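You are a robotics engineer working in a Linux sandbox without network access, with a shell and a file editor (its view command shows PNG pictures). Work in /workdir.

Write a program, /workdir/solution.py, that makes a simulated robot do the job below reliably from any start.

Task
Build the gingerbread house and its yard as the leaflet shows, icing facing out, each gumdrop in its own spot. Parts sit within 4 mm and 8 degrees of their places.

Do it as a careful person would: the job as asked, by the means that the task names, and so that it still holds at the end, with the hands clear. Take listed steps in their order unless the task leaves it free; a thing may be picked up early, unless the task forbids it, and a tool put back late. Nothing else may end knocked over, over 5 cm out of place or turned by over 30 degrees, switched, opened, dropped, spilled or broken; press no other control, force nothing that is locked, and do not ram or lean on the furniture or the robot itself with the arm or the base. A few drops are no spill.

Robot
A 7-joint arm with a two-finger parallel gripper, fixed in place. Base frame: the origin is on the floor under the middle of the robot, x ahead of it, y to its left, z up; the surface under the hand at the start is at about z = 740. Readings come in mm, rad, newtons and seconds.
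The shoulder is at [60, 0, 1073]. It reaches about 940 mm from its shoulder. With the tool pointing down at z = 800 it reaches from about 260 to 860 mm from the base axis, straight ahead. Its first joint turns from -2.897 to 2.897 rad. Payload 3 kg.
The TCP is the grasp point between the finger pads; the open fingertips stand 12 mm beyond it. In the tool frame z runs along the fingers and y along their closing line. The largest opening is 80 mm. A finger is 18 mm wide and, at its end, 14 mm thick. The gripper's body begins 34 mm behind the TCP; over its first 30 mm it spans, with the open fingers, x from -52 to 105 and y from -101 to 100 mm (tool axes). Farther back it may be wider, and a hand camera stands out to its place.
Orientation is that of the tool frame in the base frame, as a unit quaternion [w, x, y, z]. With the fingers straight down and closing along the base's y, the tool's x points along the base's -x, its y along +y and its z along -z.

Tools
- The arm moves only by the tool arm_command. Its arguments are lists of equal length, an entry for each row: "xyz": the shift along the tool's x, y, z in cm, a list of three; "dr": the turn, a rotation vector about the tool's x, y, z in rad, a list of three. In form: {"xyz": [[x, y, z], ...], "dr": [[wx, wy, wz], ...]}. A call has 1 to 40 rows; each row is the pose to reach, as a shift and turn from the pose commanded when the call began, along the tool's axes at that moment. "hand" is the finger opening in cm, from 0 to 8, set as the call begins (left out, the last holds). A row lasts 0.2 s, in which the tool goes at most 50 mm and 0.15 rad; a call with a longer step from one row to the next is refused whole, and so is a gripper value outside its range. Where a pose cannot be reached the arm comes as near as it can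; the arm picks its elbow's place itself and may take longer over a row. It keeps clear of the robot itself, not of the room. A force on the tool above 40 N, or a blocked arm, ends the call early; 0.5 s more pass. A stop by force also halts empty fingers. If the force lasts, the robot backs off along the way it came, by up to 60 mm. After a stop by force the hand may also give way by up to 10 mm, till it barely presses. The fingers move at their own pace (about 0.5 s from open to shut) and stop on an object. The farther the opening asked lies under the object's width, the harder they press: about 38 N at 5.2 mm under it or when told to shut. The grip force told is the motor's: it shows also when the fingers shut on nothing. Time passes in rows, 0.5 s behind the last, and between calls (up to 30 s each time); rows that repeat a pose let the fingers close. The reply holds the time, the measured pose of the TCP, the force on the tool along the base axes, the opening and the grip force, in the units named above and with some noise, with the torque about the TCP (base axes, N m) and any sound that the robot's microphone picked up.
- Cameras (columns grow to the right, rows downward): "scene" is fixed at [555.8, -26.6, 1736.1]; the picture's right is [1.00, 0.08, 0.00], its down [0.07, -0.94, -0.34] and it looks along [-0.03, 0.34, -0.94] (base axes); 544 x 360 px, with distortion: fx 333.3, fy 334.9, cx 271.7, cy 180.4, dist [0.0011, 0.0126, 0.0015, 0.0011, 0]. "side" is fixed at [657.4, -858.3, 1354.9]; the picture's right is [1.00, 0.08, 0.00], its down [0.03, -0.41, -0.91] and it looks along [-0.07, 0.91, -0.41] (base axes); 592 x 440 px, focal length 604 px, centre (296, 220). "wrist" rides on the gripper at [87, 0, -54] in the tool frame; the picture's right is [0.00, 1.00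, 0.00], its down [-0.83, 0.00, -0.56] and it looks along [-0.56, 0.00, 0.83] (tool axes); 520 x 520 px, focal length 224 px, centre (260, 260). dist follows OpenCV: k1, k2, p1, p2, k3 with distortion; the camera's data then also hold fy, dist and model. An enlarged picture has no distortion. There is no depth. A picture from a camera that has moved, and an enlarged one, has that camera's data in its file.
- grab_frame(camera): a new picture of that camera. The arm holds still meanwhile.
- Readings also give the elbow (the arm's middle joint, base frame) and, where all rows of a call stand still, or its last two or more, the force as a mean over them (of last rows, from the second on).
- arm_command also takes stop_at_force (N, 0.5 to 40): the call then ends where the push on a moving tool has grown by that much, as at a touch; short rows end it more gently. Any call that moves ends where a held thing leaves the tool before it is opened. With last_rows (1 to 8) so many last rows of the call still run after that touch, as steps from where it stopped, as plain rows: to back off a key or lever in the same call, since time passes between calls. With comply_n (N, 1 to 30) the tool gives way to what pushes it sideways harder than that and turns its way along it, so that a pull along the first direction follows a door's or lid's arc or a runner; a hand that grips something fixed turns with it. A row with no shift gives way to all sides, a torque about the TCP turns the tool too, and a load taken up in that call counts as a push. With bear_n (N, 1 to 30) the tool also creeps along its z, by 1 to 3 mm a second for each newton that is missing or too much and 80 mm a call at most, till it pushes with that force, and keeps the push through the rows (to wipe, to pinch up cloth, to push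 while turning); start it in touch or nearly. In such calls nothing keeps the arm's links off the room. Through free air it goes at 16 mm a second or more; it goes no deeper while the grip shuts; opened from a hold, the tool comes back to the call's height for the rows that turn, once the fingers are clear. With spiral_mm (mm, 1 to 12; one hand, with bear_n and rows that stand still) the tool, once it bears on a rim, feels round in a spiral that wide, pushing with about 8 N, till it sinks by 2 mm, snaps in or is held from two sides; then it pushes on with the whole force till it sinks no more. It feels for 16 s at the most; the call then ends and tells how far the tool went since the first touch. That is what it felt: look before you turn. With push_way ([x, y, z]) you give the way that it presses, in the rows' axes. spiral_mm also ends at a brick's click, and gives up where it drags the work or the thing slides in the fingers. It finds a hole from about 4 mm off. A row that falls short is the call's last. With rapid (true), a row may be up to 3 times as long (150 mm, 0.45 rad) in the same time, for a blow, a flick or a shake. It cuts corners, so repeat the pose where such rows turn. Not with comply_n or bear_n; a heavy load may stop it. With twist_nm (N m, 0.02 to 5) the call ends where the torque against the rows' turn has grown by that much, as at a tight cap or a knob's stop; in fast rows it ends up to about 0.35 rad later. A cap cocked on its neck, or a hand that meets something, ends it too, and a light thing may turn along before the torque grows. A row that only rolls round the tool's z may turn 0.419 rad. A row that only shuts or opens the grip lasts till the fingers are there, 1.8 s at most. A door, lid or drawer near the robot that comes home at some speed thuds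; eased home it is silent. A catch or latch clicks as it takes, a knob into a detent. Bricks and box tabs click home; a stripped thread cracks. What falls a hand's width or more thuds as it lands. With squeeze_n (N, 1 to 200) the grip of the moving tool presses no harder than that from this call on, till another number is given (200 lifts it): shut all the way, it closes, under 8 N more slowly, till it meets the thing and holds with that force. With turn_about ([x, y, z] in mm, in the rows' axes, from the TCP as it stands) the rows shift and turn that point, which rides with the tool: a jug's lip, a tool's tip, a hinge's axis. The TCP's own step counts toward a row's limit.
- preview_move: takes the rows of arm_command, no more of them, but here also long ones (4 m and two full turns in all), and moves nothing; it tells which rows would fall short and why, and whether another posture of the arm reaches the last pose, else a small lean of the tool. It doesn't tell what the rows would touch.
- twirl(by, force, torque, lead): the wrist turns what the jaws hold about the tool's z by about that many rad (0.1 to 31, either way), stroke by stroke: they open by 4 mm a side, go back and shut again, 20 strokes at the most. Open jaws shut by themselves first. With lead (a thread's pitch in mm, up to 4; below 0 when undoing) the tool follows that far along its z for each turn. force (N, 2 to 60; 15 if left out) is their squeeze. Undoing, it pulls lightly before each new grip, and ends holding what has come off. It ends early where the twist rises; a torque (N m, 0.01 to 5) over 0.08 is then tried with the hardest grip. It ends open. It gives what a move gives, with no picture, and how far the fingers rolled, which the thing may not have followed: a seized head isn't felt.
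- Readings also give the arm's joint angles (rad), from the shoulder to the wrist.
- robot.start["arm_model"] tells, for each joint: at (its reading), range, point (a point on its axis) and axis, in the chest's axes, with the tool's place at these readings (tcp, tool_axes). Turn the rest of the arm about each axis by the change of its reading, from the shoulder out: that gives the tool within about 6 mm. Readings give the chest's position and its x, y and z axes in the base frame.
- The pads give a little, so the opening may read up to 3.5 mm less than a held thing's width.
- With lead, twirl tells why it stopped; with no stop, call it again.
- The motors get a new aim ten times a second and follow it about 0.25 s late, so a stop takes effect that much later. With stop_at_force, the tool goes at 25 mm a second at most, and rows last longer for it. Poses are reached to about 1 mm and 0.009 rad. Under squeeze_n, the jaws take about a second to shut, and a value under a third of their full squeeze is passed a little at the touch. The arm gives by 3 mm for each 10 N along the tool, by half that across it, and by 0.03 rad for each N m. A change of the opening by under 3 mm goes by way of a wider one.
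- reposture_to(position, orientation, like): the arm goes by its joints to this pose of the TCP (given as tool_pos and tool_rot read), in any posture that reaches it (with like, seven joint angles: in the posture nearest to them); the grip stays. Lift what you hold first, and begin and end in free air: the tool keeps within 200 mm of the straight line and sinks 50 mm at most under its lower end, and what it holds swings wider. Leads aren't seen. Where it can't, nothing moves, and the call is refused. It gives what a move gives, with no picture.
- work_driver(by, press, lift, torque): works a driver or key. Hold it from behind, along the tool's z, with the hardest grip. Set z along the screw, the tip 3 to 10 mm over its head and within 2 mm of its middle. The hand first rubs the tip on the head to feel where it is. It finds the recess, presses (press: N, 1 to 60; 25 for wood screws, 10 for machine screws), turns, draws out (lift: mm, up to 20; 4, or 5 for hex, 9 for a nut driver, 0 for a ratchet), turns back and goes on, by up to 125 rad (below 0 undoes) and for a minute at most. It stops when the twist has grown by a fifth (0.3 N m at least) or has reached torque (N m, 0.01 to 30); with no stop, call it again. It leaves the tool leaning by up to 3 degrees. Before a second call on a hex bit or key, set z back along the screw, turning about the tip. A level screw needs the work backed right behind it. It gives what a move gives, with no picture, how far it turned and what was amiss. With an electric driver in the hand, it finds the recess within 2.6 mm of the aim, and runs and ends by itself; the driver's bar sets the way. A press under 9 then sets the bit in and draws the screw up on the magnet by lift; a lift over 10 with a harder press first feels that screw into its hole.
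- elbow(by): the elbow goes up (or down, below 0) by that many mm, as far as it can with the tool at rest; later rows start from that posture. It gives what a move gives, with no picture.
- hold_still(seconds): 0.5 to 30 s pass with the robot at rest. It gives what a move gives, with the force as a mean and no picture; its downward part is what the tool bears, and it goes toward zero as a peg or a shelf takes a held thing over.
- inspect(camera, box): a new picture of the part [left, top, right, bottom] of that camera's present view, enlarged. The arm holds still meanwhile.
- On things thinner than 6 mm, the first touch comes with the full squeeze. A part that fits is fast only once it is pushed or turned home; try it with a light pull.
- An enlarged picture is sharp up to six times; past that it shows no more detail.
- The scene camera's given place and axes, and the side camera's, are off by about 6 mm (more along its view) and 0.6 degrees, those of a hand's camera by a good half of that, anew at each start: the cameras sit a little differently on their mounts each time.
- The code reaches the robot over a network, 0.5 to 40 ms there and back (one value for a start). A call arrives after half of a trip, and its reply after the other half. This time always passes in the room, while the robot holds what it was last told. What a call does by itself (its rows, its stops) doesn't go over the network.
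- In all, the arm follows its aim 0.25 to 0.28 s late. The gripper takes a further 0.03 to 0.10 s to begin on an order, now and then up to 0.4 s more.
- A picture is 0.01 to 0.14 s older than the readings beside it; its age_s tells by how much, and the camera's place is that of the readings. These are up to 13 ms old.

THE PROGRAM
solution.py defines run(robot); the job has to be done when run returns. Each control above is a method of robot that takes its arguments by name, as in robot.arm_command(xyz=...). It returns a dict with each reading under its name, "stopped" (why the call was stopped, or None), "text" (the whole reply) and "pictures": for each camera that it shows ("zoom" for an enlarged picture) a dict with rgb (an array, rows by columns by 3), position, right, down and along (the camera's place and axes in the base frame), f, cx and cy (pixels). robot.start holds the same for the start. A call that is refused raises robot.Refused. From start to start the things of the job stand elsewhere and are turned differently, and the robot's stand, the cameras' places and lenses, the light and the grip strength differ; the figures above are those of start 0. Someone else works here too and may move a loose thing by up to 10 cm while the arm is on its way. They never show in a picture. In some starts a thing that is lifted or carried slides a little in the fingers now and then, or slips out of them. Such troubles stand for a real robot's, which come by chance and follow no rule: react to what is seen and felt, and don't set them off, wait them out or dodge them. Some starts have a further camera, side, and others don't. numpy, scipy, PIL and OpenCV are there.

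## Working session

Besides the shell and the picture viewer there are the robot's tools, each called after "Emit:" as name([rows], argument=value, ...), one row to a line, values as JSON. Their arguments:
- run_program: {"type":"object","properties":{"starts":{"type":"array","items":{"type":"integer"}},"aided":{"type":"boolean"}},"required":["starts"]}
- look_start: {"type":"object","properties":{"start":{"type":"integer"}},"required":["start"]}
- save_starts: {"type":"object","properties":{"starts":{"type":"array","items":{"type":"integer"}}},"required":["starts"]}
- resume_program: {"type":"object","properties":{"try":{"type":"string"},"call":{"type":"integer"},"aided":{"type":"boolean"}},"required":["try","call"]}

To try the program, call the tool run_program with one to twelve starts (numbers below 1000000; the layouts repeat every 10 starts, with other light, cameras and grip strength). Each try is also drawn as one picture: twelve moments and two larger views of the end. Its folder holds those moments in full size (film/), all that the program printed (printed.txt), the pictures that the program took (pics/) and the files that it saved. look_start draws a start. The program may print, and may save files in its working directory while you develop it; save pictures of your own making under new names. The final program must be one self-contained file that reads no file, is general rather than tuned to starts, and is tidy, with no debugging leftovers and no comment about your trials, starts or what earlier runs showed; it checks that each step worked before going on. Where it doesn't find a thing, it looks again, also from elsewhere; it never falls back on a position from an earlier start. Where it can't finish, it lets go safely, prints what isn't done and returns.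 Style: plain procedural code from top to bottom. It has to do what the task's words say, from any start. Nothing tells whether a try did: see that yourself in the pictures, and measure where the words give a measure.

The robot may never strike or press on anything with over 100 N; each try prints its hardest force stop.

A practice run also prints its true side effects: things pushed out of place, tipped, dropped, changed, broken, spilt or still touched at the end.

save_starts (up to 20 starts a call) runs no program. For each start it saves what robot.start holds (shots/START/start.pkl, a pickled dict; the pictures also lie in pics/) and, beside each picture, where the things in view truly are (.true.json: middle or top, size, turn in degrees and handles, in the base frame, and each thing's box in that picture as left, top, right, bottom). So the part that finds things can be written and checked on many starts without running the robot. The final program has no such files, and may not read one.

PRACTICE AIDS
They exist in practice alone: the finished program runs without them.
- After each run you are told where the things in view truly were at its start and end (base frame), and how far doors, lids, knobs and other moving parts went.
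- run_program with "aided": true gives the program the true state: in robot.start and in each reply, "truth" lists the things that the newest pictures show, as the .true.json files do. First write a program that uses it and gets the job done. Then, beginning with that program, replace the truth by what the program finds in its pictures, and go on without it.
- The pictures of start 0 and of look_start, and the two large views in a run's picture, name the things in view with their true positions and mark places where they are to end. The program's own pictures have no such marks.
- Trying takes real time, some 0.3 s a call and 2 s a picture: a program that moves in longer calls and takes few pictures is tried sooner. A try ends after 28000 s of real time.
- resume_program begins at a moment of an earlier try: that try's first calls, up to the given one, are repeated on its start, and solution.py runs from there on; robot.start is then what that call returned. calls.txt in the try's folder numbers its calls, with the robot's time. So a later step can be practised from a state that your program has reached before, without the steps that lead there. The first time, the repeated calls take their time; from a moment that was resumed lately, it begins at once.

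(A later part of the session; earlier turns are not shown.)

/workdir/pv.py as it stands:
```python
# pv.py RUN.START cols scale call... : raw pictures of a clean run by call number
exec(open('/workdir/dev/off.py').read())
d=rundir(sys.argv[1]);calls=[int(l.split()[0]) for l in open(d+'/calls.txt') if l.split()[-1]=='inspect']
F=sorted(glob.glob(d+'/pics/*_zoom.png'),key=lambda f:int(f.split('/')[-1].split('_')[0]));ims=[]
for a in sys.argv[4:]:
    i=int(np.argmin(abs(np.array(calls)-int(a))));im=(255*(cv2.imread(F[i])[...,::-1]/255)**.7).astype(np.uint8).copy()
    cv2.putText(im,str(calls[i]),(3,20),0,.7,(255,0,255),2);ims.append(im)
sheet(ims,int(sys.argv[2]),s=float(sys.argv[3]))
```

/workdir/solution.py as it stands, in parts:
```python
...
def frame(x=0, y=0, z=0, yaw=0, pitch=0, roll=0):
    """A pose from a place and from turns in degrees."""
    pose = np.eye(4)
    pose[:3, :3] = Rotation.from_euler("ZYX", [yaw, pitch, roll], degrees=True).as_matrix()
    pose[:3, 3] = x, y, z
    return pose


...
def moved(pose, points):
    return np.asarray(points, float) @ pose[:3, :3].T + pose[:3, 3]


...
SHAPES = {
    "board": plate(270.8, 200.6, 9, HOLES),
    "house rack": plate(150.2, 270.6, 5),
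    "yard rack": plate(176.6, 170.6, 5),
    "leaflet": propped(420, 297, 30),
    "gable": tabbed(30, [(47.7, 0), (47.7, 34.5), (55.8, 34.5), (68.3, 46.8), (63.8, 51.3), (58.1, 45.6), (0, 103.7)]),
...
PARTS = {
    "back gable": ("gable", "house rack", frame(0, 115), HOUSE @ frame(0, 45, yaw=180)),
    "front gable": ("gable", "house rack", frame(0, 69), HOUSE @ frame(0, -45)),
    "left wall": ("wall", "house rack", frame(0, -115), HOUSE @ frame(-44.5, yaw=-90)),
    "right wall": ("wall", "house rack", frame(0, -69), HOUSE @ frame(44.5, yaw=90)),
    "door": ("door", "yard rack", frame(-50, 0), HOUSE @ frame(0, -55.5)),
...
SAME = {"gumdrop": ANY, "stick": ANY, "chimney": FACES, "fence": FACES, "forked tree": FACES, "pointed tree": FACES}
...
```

View /workdir/v/m.png

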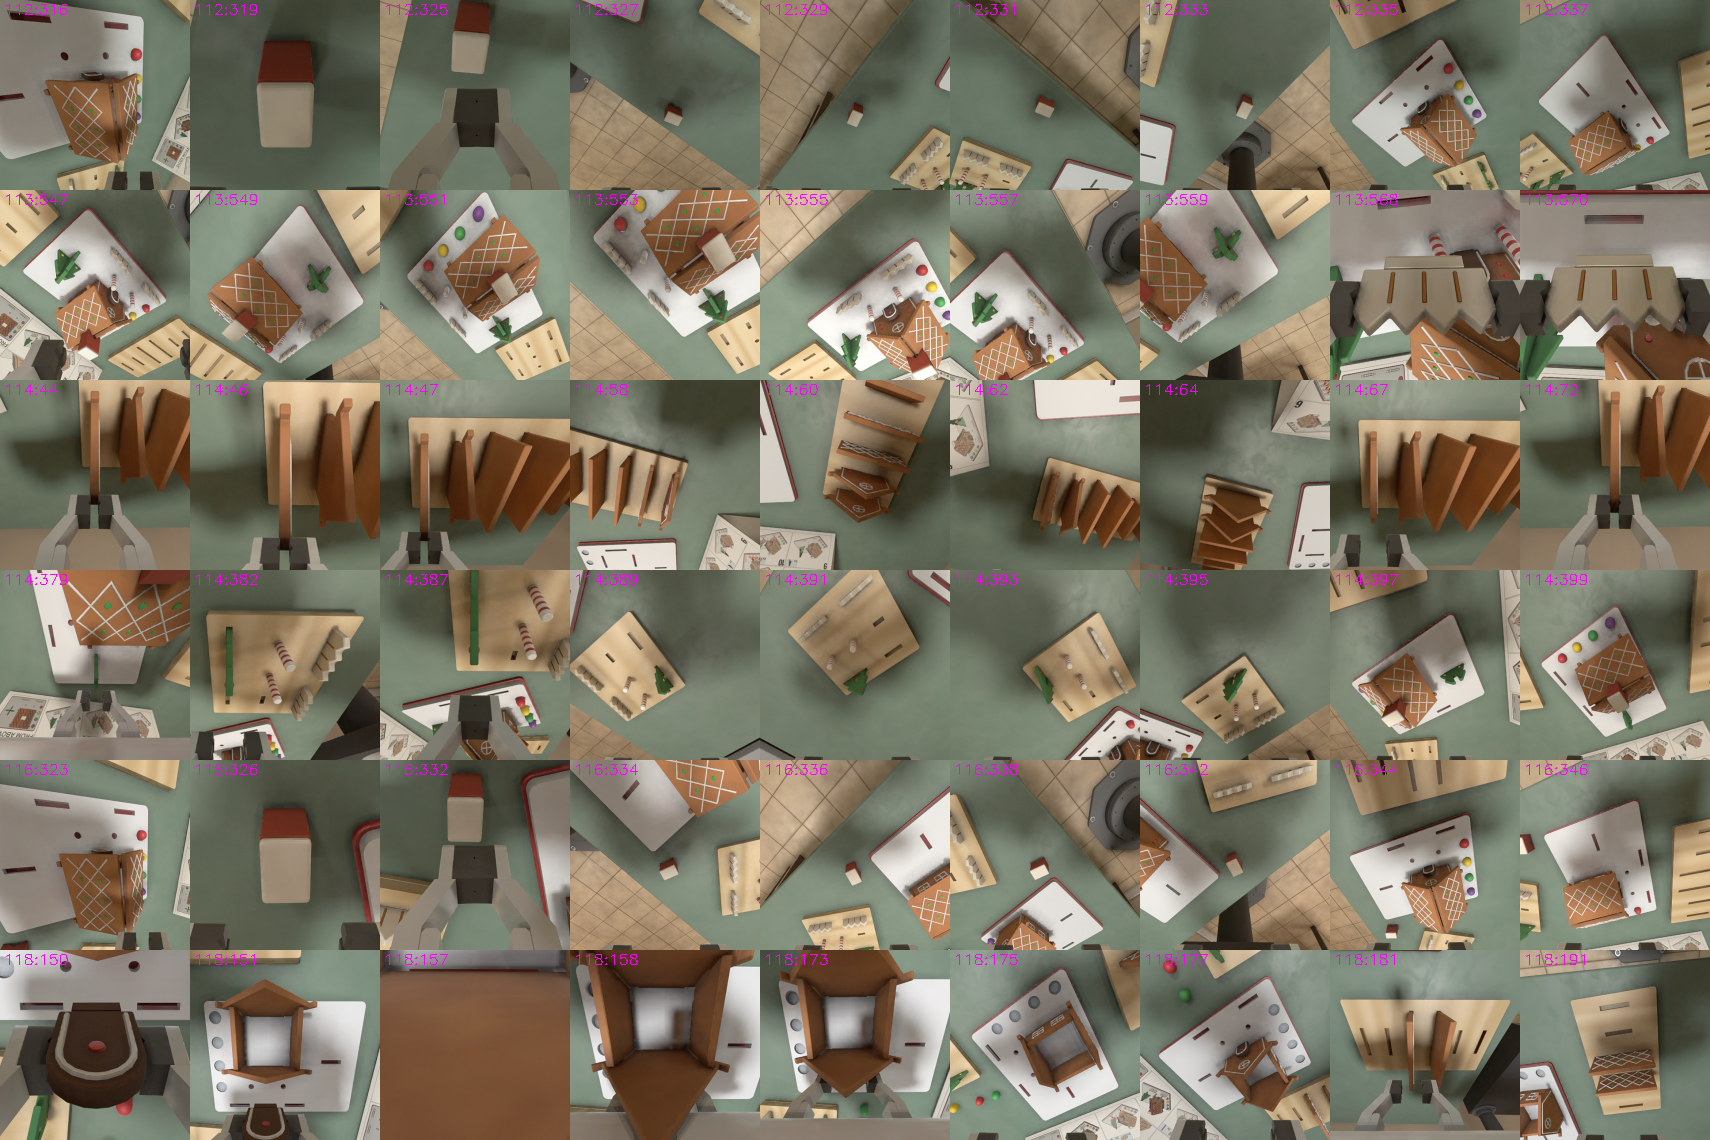

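```bash
cd /workdir && diff /tmp/clean_a.py solution.py | grep -v "^---" | cut -c1-130 | head -230
```

```text
224a225
> CHIMNEY = 40.6
249c250
<     "chimney": slab(mirrored([(0, 13.5), (13.2, 0), (15.8, 0), (15.8, 40.6)]), 21.7),
>     "chimney": slab(mirrored([(0, 13.5), (13.2, 0), (15.8, 0), (15.8, CHIMNEY)]), 21.7),
301,303c302,304
<     """cell.things holds, for each known thing, what carries it and its pose on that."""
<     if name == "hand":
<         return cell.tool
>     """cell.things holds, for each known thing, what carries it (None for the table) and its pose on that."""
>     if name in (None, "hand"):
>         return cell.tool if name else np.eye(4)
305c306
<     return pose if carrier is None else pose_of(cell, carrier) @ pose
>     return pose_of(cell, carrier) @ pose
765c766
<     cell.things[name] = carrier, pose if carrier is None else inv(pose_of(cell, carrier)) @ pose
>     cell.things[name] = carrier, inv(pose_of(cell, carrier)) @ pose
977a979,989
> def cap_vote(pose, views):
>     """Above 0 if the chimney looks redder round its feet than round its top, where the white cap belongs."""
>     vote = 0
>     for view, (z, sign) in itertools.product(views, ((2.5, 1), (CHIMNEY - 2.5, -1))):
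>         points = moved(pose, np.vstack([grid((-13, 13), (-10.8, 10.8), z), grid((-15.8, 15.8), (-5, 5), z)]))
>         shown = ~hidden(points, view.pose[:3, 3], [(SHAPES["chimney"], pose)])
>         red, green, _ = np.log(sample(view.rgb, project(view, points)[None])[0] + 4).T
>         vote += sign * (red - green - 0.5) @ shown
>     return vote
> 
> 
987a1000,1014
> def fit_resting(cell, name, views, guess):
>     """The best fit near a guess of a part that rests squarely on the table or on a stand."""
>     shape, others, fits = shape_of(name), solids_but(cell, [name]), []
>     middle = (shape.low + shape.high) / 2
>     x, y, _ = moved(guess, middle)
>     stands = [(SHAPES[stand], pose_of(cell, stand)) for stand in STANDS]
>     level = cell.table + PLATE * hidden([(x, y, cell.table)], (x, y, cell.table + PLATE), stands)[0]
>     for (pitch, roll), yaw in itertools.product(((0, 90), (90, 0), (0, 0), (180, 0)), range(0, 360, 30)):
>         posture = frame(pitch=pitch, roll=roll) @ frame(*-middle)
>         posture = raised(posture, -moved(posture, shape.points)[:, 2].min())
>         pose, share = fit(views, [(shape, posture)], frame(x, y, level, yaw), others, freedoms(6, 6, yaw=15))
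>         fits.append((pose @ posture, share))
>     return max(fits, key=lambda result: result[1])
> 
> 
989c1016
<     """The share of a part at a pose that would lie inside another thing.  On edge, it may stand in a slot."""
>     """The share of a part at a pose that would lie in the table or another thing.  On edge, it may stand in a slot."""
991a1019,1020
>     if core[:, 2].mean() < cell.table + 1.5:
>         return 1
1020c1049
<     from the first of the likely poses is taken, unless the icing says otherwise."""
>     from the first of the likely poses is taken, unless the icing or the cap says otherwise."""
1021a1051,1053
>     found = list(itertools.islice(found, 16))
>     fits = [(score, *fit_freely(cell, name, views, guess)) for score, guess in found + [(0.5, pose) for pose in likely]]
>     fits += [(score, *fit_resting(cell, name, views, guess)) for score, guess in found[:1]]
1023,1024c1055
<     for score, guess in list(itertools.islice(found, 16)) + [(0.5, pose) for pose in likely]:
<         pose, share = fit_freely(cell, name, views, guess)
>     for score, pose, share in fits:
1031a1063,1064
>     if name == "chimney" and cap_vote(best, views) < 0:
>         best = best @ frame(z=CHIMNEY, pitch=180)
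1037a1071,1079
> def search_round(cell, name, middle, last):
>     """Look from all sides for a lost part near a point of the table.  Returns its pose, or None."""
>     _, rack, slot, _ = PARTS[name]
>     point = np.r_[middle, cell.table + PLATE]
>     views = views_round(cell, point, NEARBY)
>     track_surroundings(cell, point, views)
>     return locate(cell, name, views, point, [last] + ([pose_of(cell, rack) @ slot] if rack else []))
> 
> 
1050,1054c1092,1095
<     for x, y in [(0, 0)] + arc(0, 0, 1.7 * NEARBY, 0, 315, 8):
<         point = np.array([last[0, 3] + x, last[1, 3] + y, cell.table + PLATE])
<         views = views_round(cell, point, NEARBY)
<         track_surroundings(cell, point, views)
<         pose = locate(cell, name, views, point, [last] + ([pose_of(cell, rack) @ slot] if rack else []))
>     for middle in np.array([(0, 0)] + arc(0, 0, 1.7 * NEARBY, 0, 315, 8)) + last[:2, 3]:
>         pose = search_round(cell, name, middle, last)
>         if pose is not None and norm(pose[:2, 3] - middle) > 0.7 * NEARBY:
>             pose = search_round(cell, name, pose[:2, 3], last)
1091,1093c1132,1134
<     "gable": [(frame(z=92), FACES, 7)],
<     "wall": [(frame(x, 0, 45), FACES, 7) for x in (32, -32)],
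<     "door": [(frame(z=34), FACES, 7)],
>     "gable": [(frame(x, 0, z), FACES, 7) for x, z in mirrored([(58, 43), (28, 66), (0, 92)])],
>     "wall": [(frame(x, 0, z), FACES, 7) for x, z in mirrored([(32, 45), (38, 51)])],
>     "door": [(frame(x, 0, z), FACES, 7) for x, z in mirrored([(11, 28), (0, 34)])],
1095a1137,1138
>     "forked tree": [(frame(x, 0, z), FACES, 7) for x, z in mirrored([(17, 40), (10, 56)])],
>     "pointed tree": [(frame(x, 0, z), FACES, 7) for x, z in mirrored([(17, 40), (9, 66)])],
1096a1140
>     "fence": [(frame(x, 0, 22), FACES, 7) for x in (26, -26)],
1113c1157,1158
< FLOORS = ("board", frame(75, -35)), ("house rack", frame(0, 85)), ("house rack", frame(0, -85))
> FLOORS = ([("board", frame(x, y)) for x, y in ((75, -35), (108, -73), (108, 73), (-108, -73))]
>           + [("house rack", frame(0, y)) for y in (85, -85)])
1143a1189,1194
> def present_spot(cell, name):
>     carrier, at = cell.things[name]
>     stray = name in cell.strays
>     return make_spot(carrier, at, at, (TAB,) if carrier in RACKS and not stray else (), stray=stray)
> 
> 
1170,1172c1221,1224
<     """Where a part can be laid flat so that the next grip can stand it up."""
<     flat, spots = frame(z=shape_of(name).high[1], roll=np.copysign(90, pose_of(cell, name)[2, 1])), []
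<     for spot in floor_spots(cell, name, flat, 0):
>     """Where a part can be laid down so that the next grip can stand it up.  A wall on its side stays so."""
>     (x, y, _), high, spots = pose_of(cell, name)[2, :3], shape_of(name).high, []
>     flat, on_side = frame(z=high[1], roll=np.copysign(90, y)), frame(z=high[0], pitch=np.copysign(90, -x))
>     for spot in floor_spots(cell, name, on_side if kind_of(name) == "wall" and abs(x) > 0.9 else flat, 0):
1248c1300
<     release = min(width + (4 if kind_of(name) == "roof" else 8), 80)
>     opening = min(width + (4 if kind_of(name) == "roof" else 8), 80)
1256c1308
<         cost += effort(cell, name, tools[-1], width, release, known)
>         cost += effort(cell, name, tools[-1], width, opening, known)
1260,1261c1312,1313
<     return SimpleNamespace(**{**vars(spot), "cost": cost}, name=name, grip=grip, width=width, release=release,
<                            tools=tools, lost=False, sure=False)
>     return SimpleNamespace(**{**vars(spot), "cost": cost}, name=name, grip=grip, width=width, opening=opening,
>                            tools=tools, origin=None, lost=False, sure=False)
1359a1412
>             plan.origin = present_spot(cell, name)
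1368c1421,1422
<     gripped or last seen; the larger a slide, the better it has to explain the picture.  Tells whether it was seen."""
>     gripped or last seen; the larger a slide, the better it has to explain the picture, and one that goes straight
>     down is the likeliest.  Tells whether the part was seen."""
1371c1425
<     def fit_from(slide, span, play):
>     def fit_from(slide, span=freedoms(), play=freedoms(0.2, 0.3, 0.2, 0.2, 0.1, 0.3)):
1374,1375c1428
<     first, last = (fit_from(slide, freedoms(), freedoms(0.2, 0.3, 0.2, 0.2, 0.1, 0.3))
<                    for slide in (cell.gripped @ inv(held), np.eye(4)))
>     first, last = fit_from(cell.gripped @ inv(held)), fit_from(np.eye(4))
1387a1441,1446
>     if cell.tool[2, 3] - best[2, 3] > 5:
>         fits = [fit_from(frame(*-drop * cell.tool[2, :3]), play=freedoms(1, 0.3, 1, 0.2, 0.1, 0.3))
>                 for drop in range(4, max(depth, 6))]
>         pose, share = max(fits, key=lambda result: result[1])
>         if share > fit_from(inv(cell.tool) @ best)[1] - 0.1:
>             best = pose
1403a1463,1471
> def slipping_out(cell, plan):
>     """Whether the held part has slid so far that little of it is left between the pads."""
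>     bites = []
>     for held in (inv(plan.grip), cell.things[plan.name][1]):
>         x, _, z = moved(held, shape_of(plan.name).points).T
>         bites.append(12 - z[abs(x) < 9].min(initial=12))
>     return bites[1] < min(7, bites[0] - 4)
> 
> 
1417c1485,1486
<     plan.lost = not (track(cell, plan.carrier, [close, look(cell, points_of(cell, plan.carrier))]) or plan.sure)
>     if plan.carrier:
>         plan.lost = not (track(cell, plan.carrier, [close, look(cell, points_of(cell, plan.carrier))]) or plan.sure)
1485a1555,1563
> def release(cell, plan):
>     set_fingers(cell, plan.opening)
>     cell.things[plan.name] = plan.carrier, plan.after
>     cell.strays = cell.strays | {plan.name} if plan.stray else cell.strays - {plan.name}
>     if kind_of(plan.name) == "roof":
>         go(cell, cell.tool @ frame(z=-32), 3)
>     go(cell, backed(cell.tool, 50), 10)
> 
> 
1487,1488c1565,1567
<     """Set the held part in a spot and let it go.  Returns the plan followed, or None if the part fell.
<     A part that will not go into its place is stood where it can be gripped anew."""
>     """Set the held part in a spot and let it go.  Returns the plan followed, or None if it ended elsewhere.
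>     A part that will not go into its place is stood where it can be gripped anew.  One that is about to slip out
>     is put straight back, except for a roof, which has no chamfer to guide it into the rack."""
1489a1569,1572
>     back = SimpleNamespace(**{**vars(plan), **vars(plan.origin), "grip": inv(cell.things[name][1]), "sure": True})
>     if kind_of(name) != "roof" and slipping_out(cell, plan) and seat(cell, back, NUDGES[0]):
>         release(cell, back)
>         return back
1497c1580
<             raise RuntimeError(f"the hand has no room to set the {name} down")
>             break
1500c1583,1584
<             break
>             release(cell, plan)
>             return plan
1505,1513c1589,1590
<     else:
<         raise RuntimeError(f"the {name} does not go in")
<     set_fingers(cell, plan.release)
<     cell.things[name] = plan.carrier, plan.after
<     cell.strays = cell.strays | {name} if plan.stray else cell.strays - {name}
<     if kind_of(name) == "roof":
<         go(cell, cell.tool @ frame(z=-32), 3)
<     go(cell, backed(cell.tool, 50), 10)
<     return plan
>     let_go(cell)
>     return None
1534c1611,1612
<     shift, turn = apart(pose_of(cell, name), pose)
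>     middle = frame(*(shape_of(name).low + shape_of(name).high) / 2)
>     shift, turn = apart(pose_of(cell, name) @ middle, pose @ middle)
1550a1629,1630
>     """Take a part to its place, if need be by way of new grips.  If it falls or does not go in, it is measured anew.
>     The work so far is then checked too."""
1552,1553c1632,1637
<         plan = set_down(cell, pick(cell, name))
<         in_place = plan.final if plan and verify(cell, name) else find_stray(cell, name)
>         meant = pick(cell, name)
>         plan = set_down(cell, meant)
>         smooth = plan and plan.carrier and (plan.final or not meant.final) and verify(cell, name)
>         in_place = plan.final if smooth else find_stray(cell, name)
>         if plan is None:
>             look_over(cell)
1569c1653
<     """Check the finished work from all sides and put right what has shifted.  The roofs hide the walls."""
>     """Check the work from all sides and put right what has shifted.  The roofs hide the walls."""
```

```bash
cd /workdir && C=$(grep inspect runs/043_start113/calls.txt | awk '$1>462 {printf "%s ",$1}'); echo $C; python pv.py 43.113 8 0.4 $C
```

```text
464 469 476 479 480 482 483 494 498 501 506 508 509 511 512 520 523 529 531 532 534 535 543 545 547 549 551 553 555 557 559 568 570 571 573 574 587 589 591 593 595
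```

View /workdir/v/m.png

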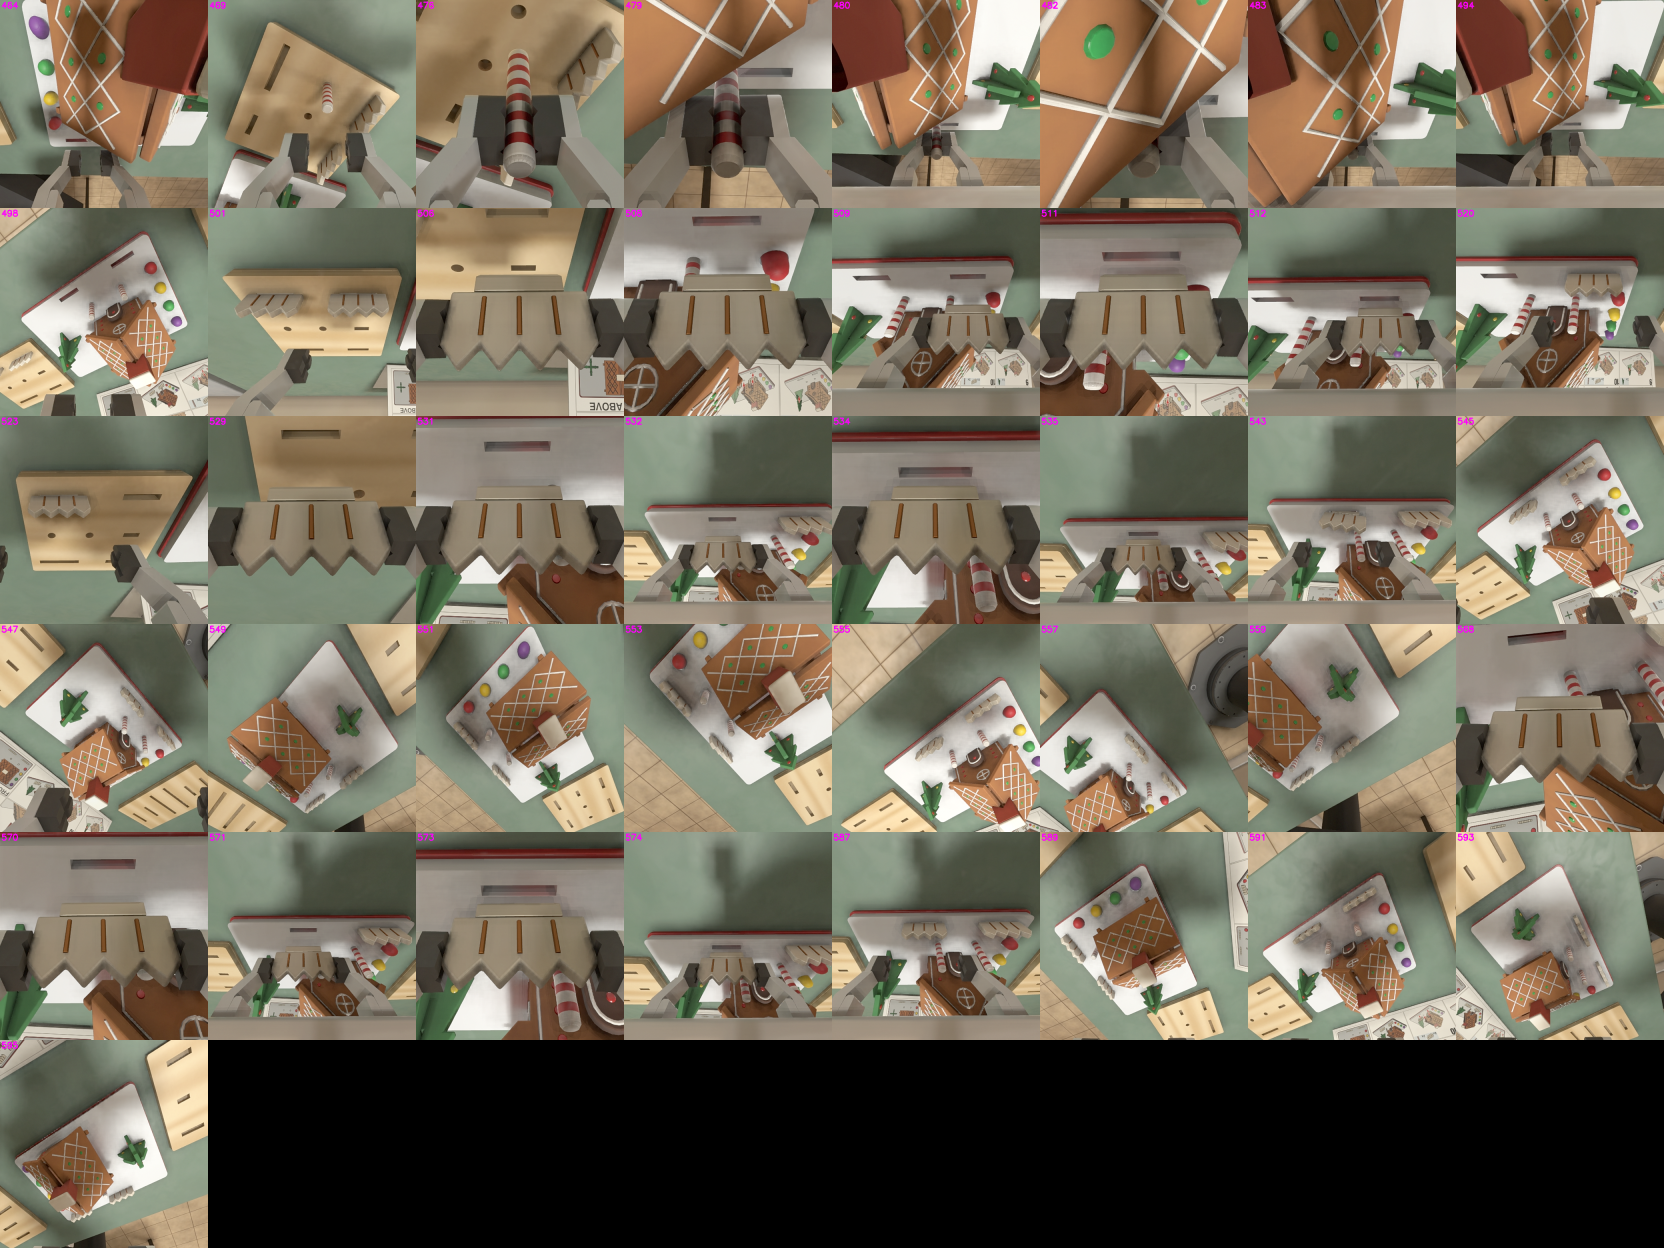

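```bash
cd /workdir && cat > dev/ends.py <<'E'
# ends.py FILE : lines "start: x y yaw" for board, wall, gable, roof, fence, stick, wall, gable, roof, fence, stick, door, forked, pointed, chimney, red
import sys
exec(open('/workdir/solution.py').read())
K='wall gable roof fence stick wall gable roof fence stick door forked pointed chimney gumdrop'.split()
for l in open(sys.argv[1]):
    s,r=l.split(':');v=np.array([list(map(float,p.split())) for p in r.split(';')]);B=frame(v[0,0],v[0,1],756,v[0,2]);w=[];used=set()
    for k,(x,y,a) in zip(K,v[1:]):
        c=[]
        for nm,(kk,_,_,at) in PARTS.items():
            if kk.startswith(k) and (k!='gumdrop' or nm[0]=='r'):
                sh=SHAPES[kk];m=moved(B@at,(sh.points.min(0)+sh.points.max(0))/2);d=(a-np.degrees(np.arctan2((B@at)[1,0],(B@at)[0,0]))+180)%360-180
                if kk in SAME: d=0 if sh.turned else (d+90)%180-90
                c.append((np.hypot(m[0]-x,m[1]-y),abs(d),nm))
        w.append(min(c));used.add(min(c)[2])
    print(s,len(used),'places; worst %.1f mm (%s), %.0f deg'%(max(w)[0],max(w)[2],max(x[1] for x in w)))
E
cat > /tmp/e43.txt <<'E'
110:526 258 -45;499 336 -135;498 272 -45;552 282 45;405 258 -45;450 268 0;561 272 45;562 336 135;508 328 -135;483 179 -45;494 224 0;491 265 -45;588 196 -45;588 197 45;529 304 -45;409 309 0
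111:258 452 101;237 372 11;273 424 101;223 447 -169;358 384 101;315 401 0;221 460 -169;185 408 -79;234 385 11;338 493 101;304 462 0;283 426 101;242 539 101;242 539 -169;228 416 101;327 345 0
112:589 262 -115;653 315 154;592 293 -115;619 245 -25;547 375 -115;572 337 0;614 234 -25;674 255 65;647 303 155;501 276 -115;545 281 0;583 298 -115;552 183 -115;552 183 -25;633 274 -115;595 390 0
113:536 147 -42;504 223 -132;506 160 -43;561 172 47;415 141 -42;459 153 0;569 163 48;568 227 138;513 215 -133;496 68 -42;505 112 0;500 153 -42;601 88 -42;601 87 47;537 194 -43;415 191 0
114:503 248 61;437 200 -28;498 217 62;474 266 152;538 133 61;515 172 0;479 278 152;418 260 -118;442 211 -28;591 229 62;545 226 0;507 212 62;546 325 61;546 325 -28;459 238 -118;489 122 0
115:506 257 -46;480 335 -137;478 272 -47;533 280 43;385 260 -46;430 268 0;541 270 43;544 334 133;489 326 -137;460 180 -46;473 224 0;470 265 -46;566 193 -47;567 193 43;511 303 -47;390 310 0
116:487 212 -136;564 239 134;501 240 -136;510 185 -46;488 333 -136;498 288 0;500 177 -46;564 175 44;555 230 134;409 257 -136;454 245 0;494 247 -136;424 151 -136;424 151 -46;533 207 -136;537 329 0
117:243 562 2;168 594 -88;214 551 2;244 598 92;162 473 2;185 512 0;256 597 92;211 641 -178;180 595 -88;271 477 2;246 515 0;214 540 2;332 565 2;332 565 92;212 596 -178;127 510 0
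118:358 573 93;327 497 3;370 543 93;324 573 -177;448 492 93;408 514 0;322 586 -177;279 539 -87;325 509 3;442 602 93;405 577 0;380 544 92;354 660 93;354 660 -177;324 541 93;412 457 0
119:528 238 146;570 168 57;558 230 146;507 211 -123;646 262 -34;604 244 0;496 217 -124;508 155 -34;559 174 57;555 324 146;552 278 0;564 239 147;454 287 -33;455 287 -123;534 193 147;652 214 0
E
python dev/ends.py /tmp/e43.txt
cat > dev/lastpics.py <<'E'
import glob,cv2,numpy as np,sys
ims=[]
for d in sorted(glob.glob(f'/workdir/runs/{int(sys.argv[1]):03d}_*')):
    F=sorted(glob.glob(d+'/pics/*_zoom.png'),key=lambda f:int(f.split('/')[-1].split('_')[0]))
    for f in (F[-4],F[-2]):
        im=(255*(cv2.resize(cv2.imread(f),(280,280),interpolation=cv2.INTER_AREA)/255)**.7).astype(np.uint8).copy()
        cv2.putText(im,d.split('start')[1],(3,16),0,.6,(255,0,255),2);ims.append(im)
ims+=[0*ims[0]]*(-len(ims)%6)
cv2.imwrite('/workdir/v/m.png',np.vstack([np.hstack(ims[i:i+6]) for i in range(0,len(ims),6)]))
E
python dev/lastpics.py 43
```

```text
110 15 places; worst 1.9 mm (left roof), 0 deg
111 15 places; worst 1.4 mm (left roof), 0 deg
112 15 places; worst 1.3 mm (right roof), 1 deg
113 15 places; worst 1.9 mm (right fence), 1 deg
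114 15 places; worst 1.4 mm (left fence), 1 deg
115 15 places; worst 1.7 mm (right fence), 1 deg
116 15 places; worst 1.6 mm (red gumdrop), 0 deg
117 15 places; worst 1.6 mm (left stick), 0 deg
118 15 places; worst 1.4 mm (left roof), 1 deg
119 15 places; worst 2.3 mm (red gumdrop), 1 deg
```

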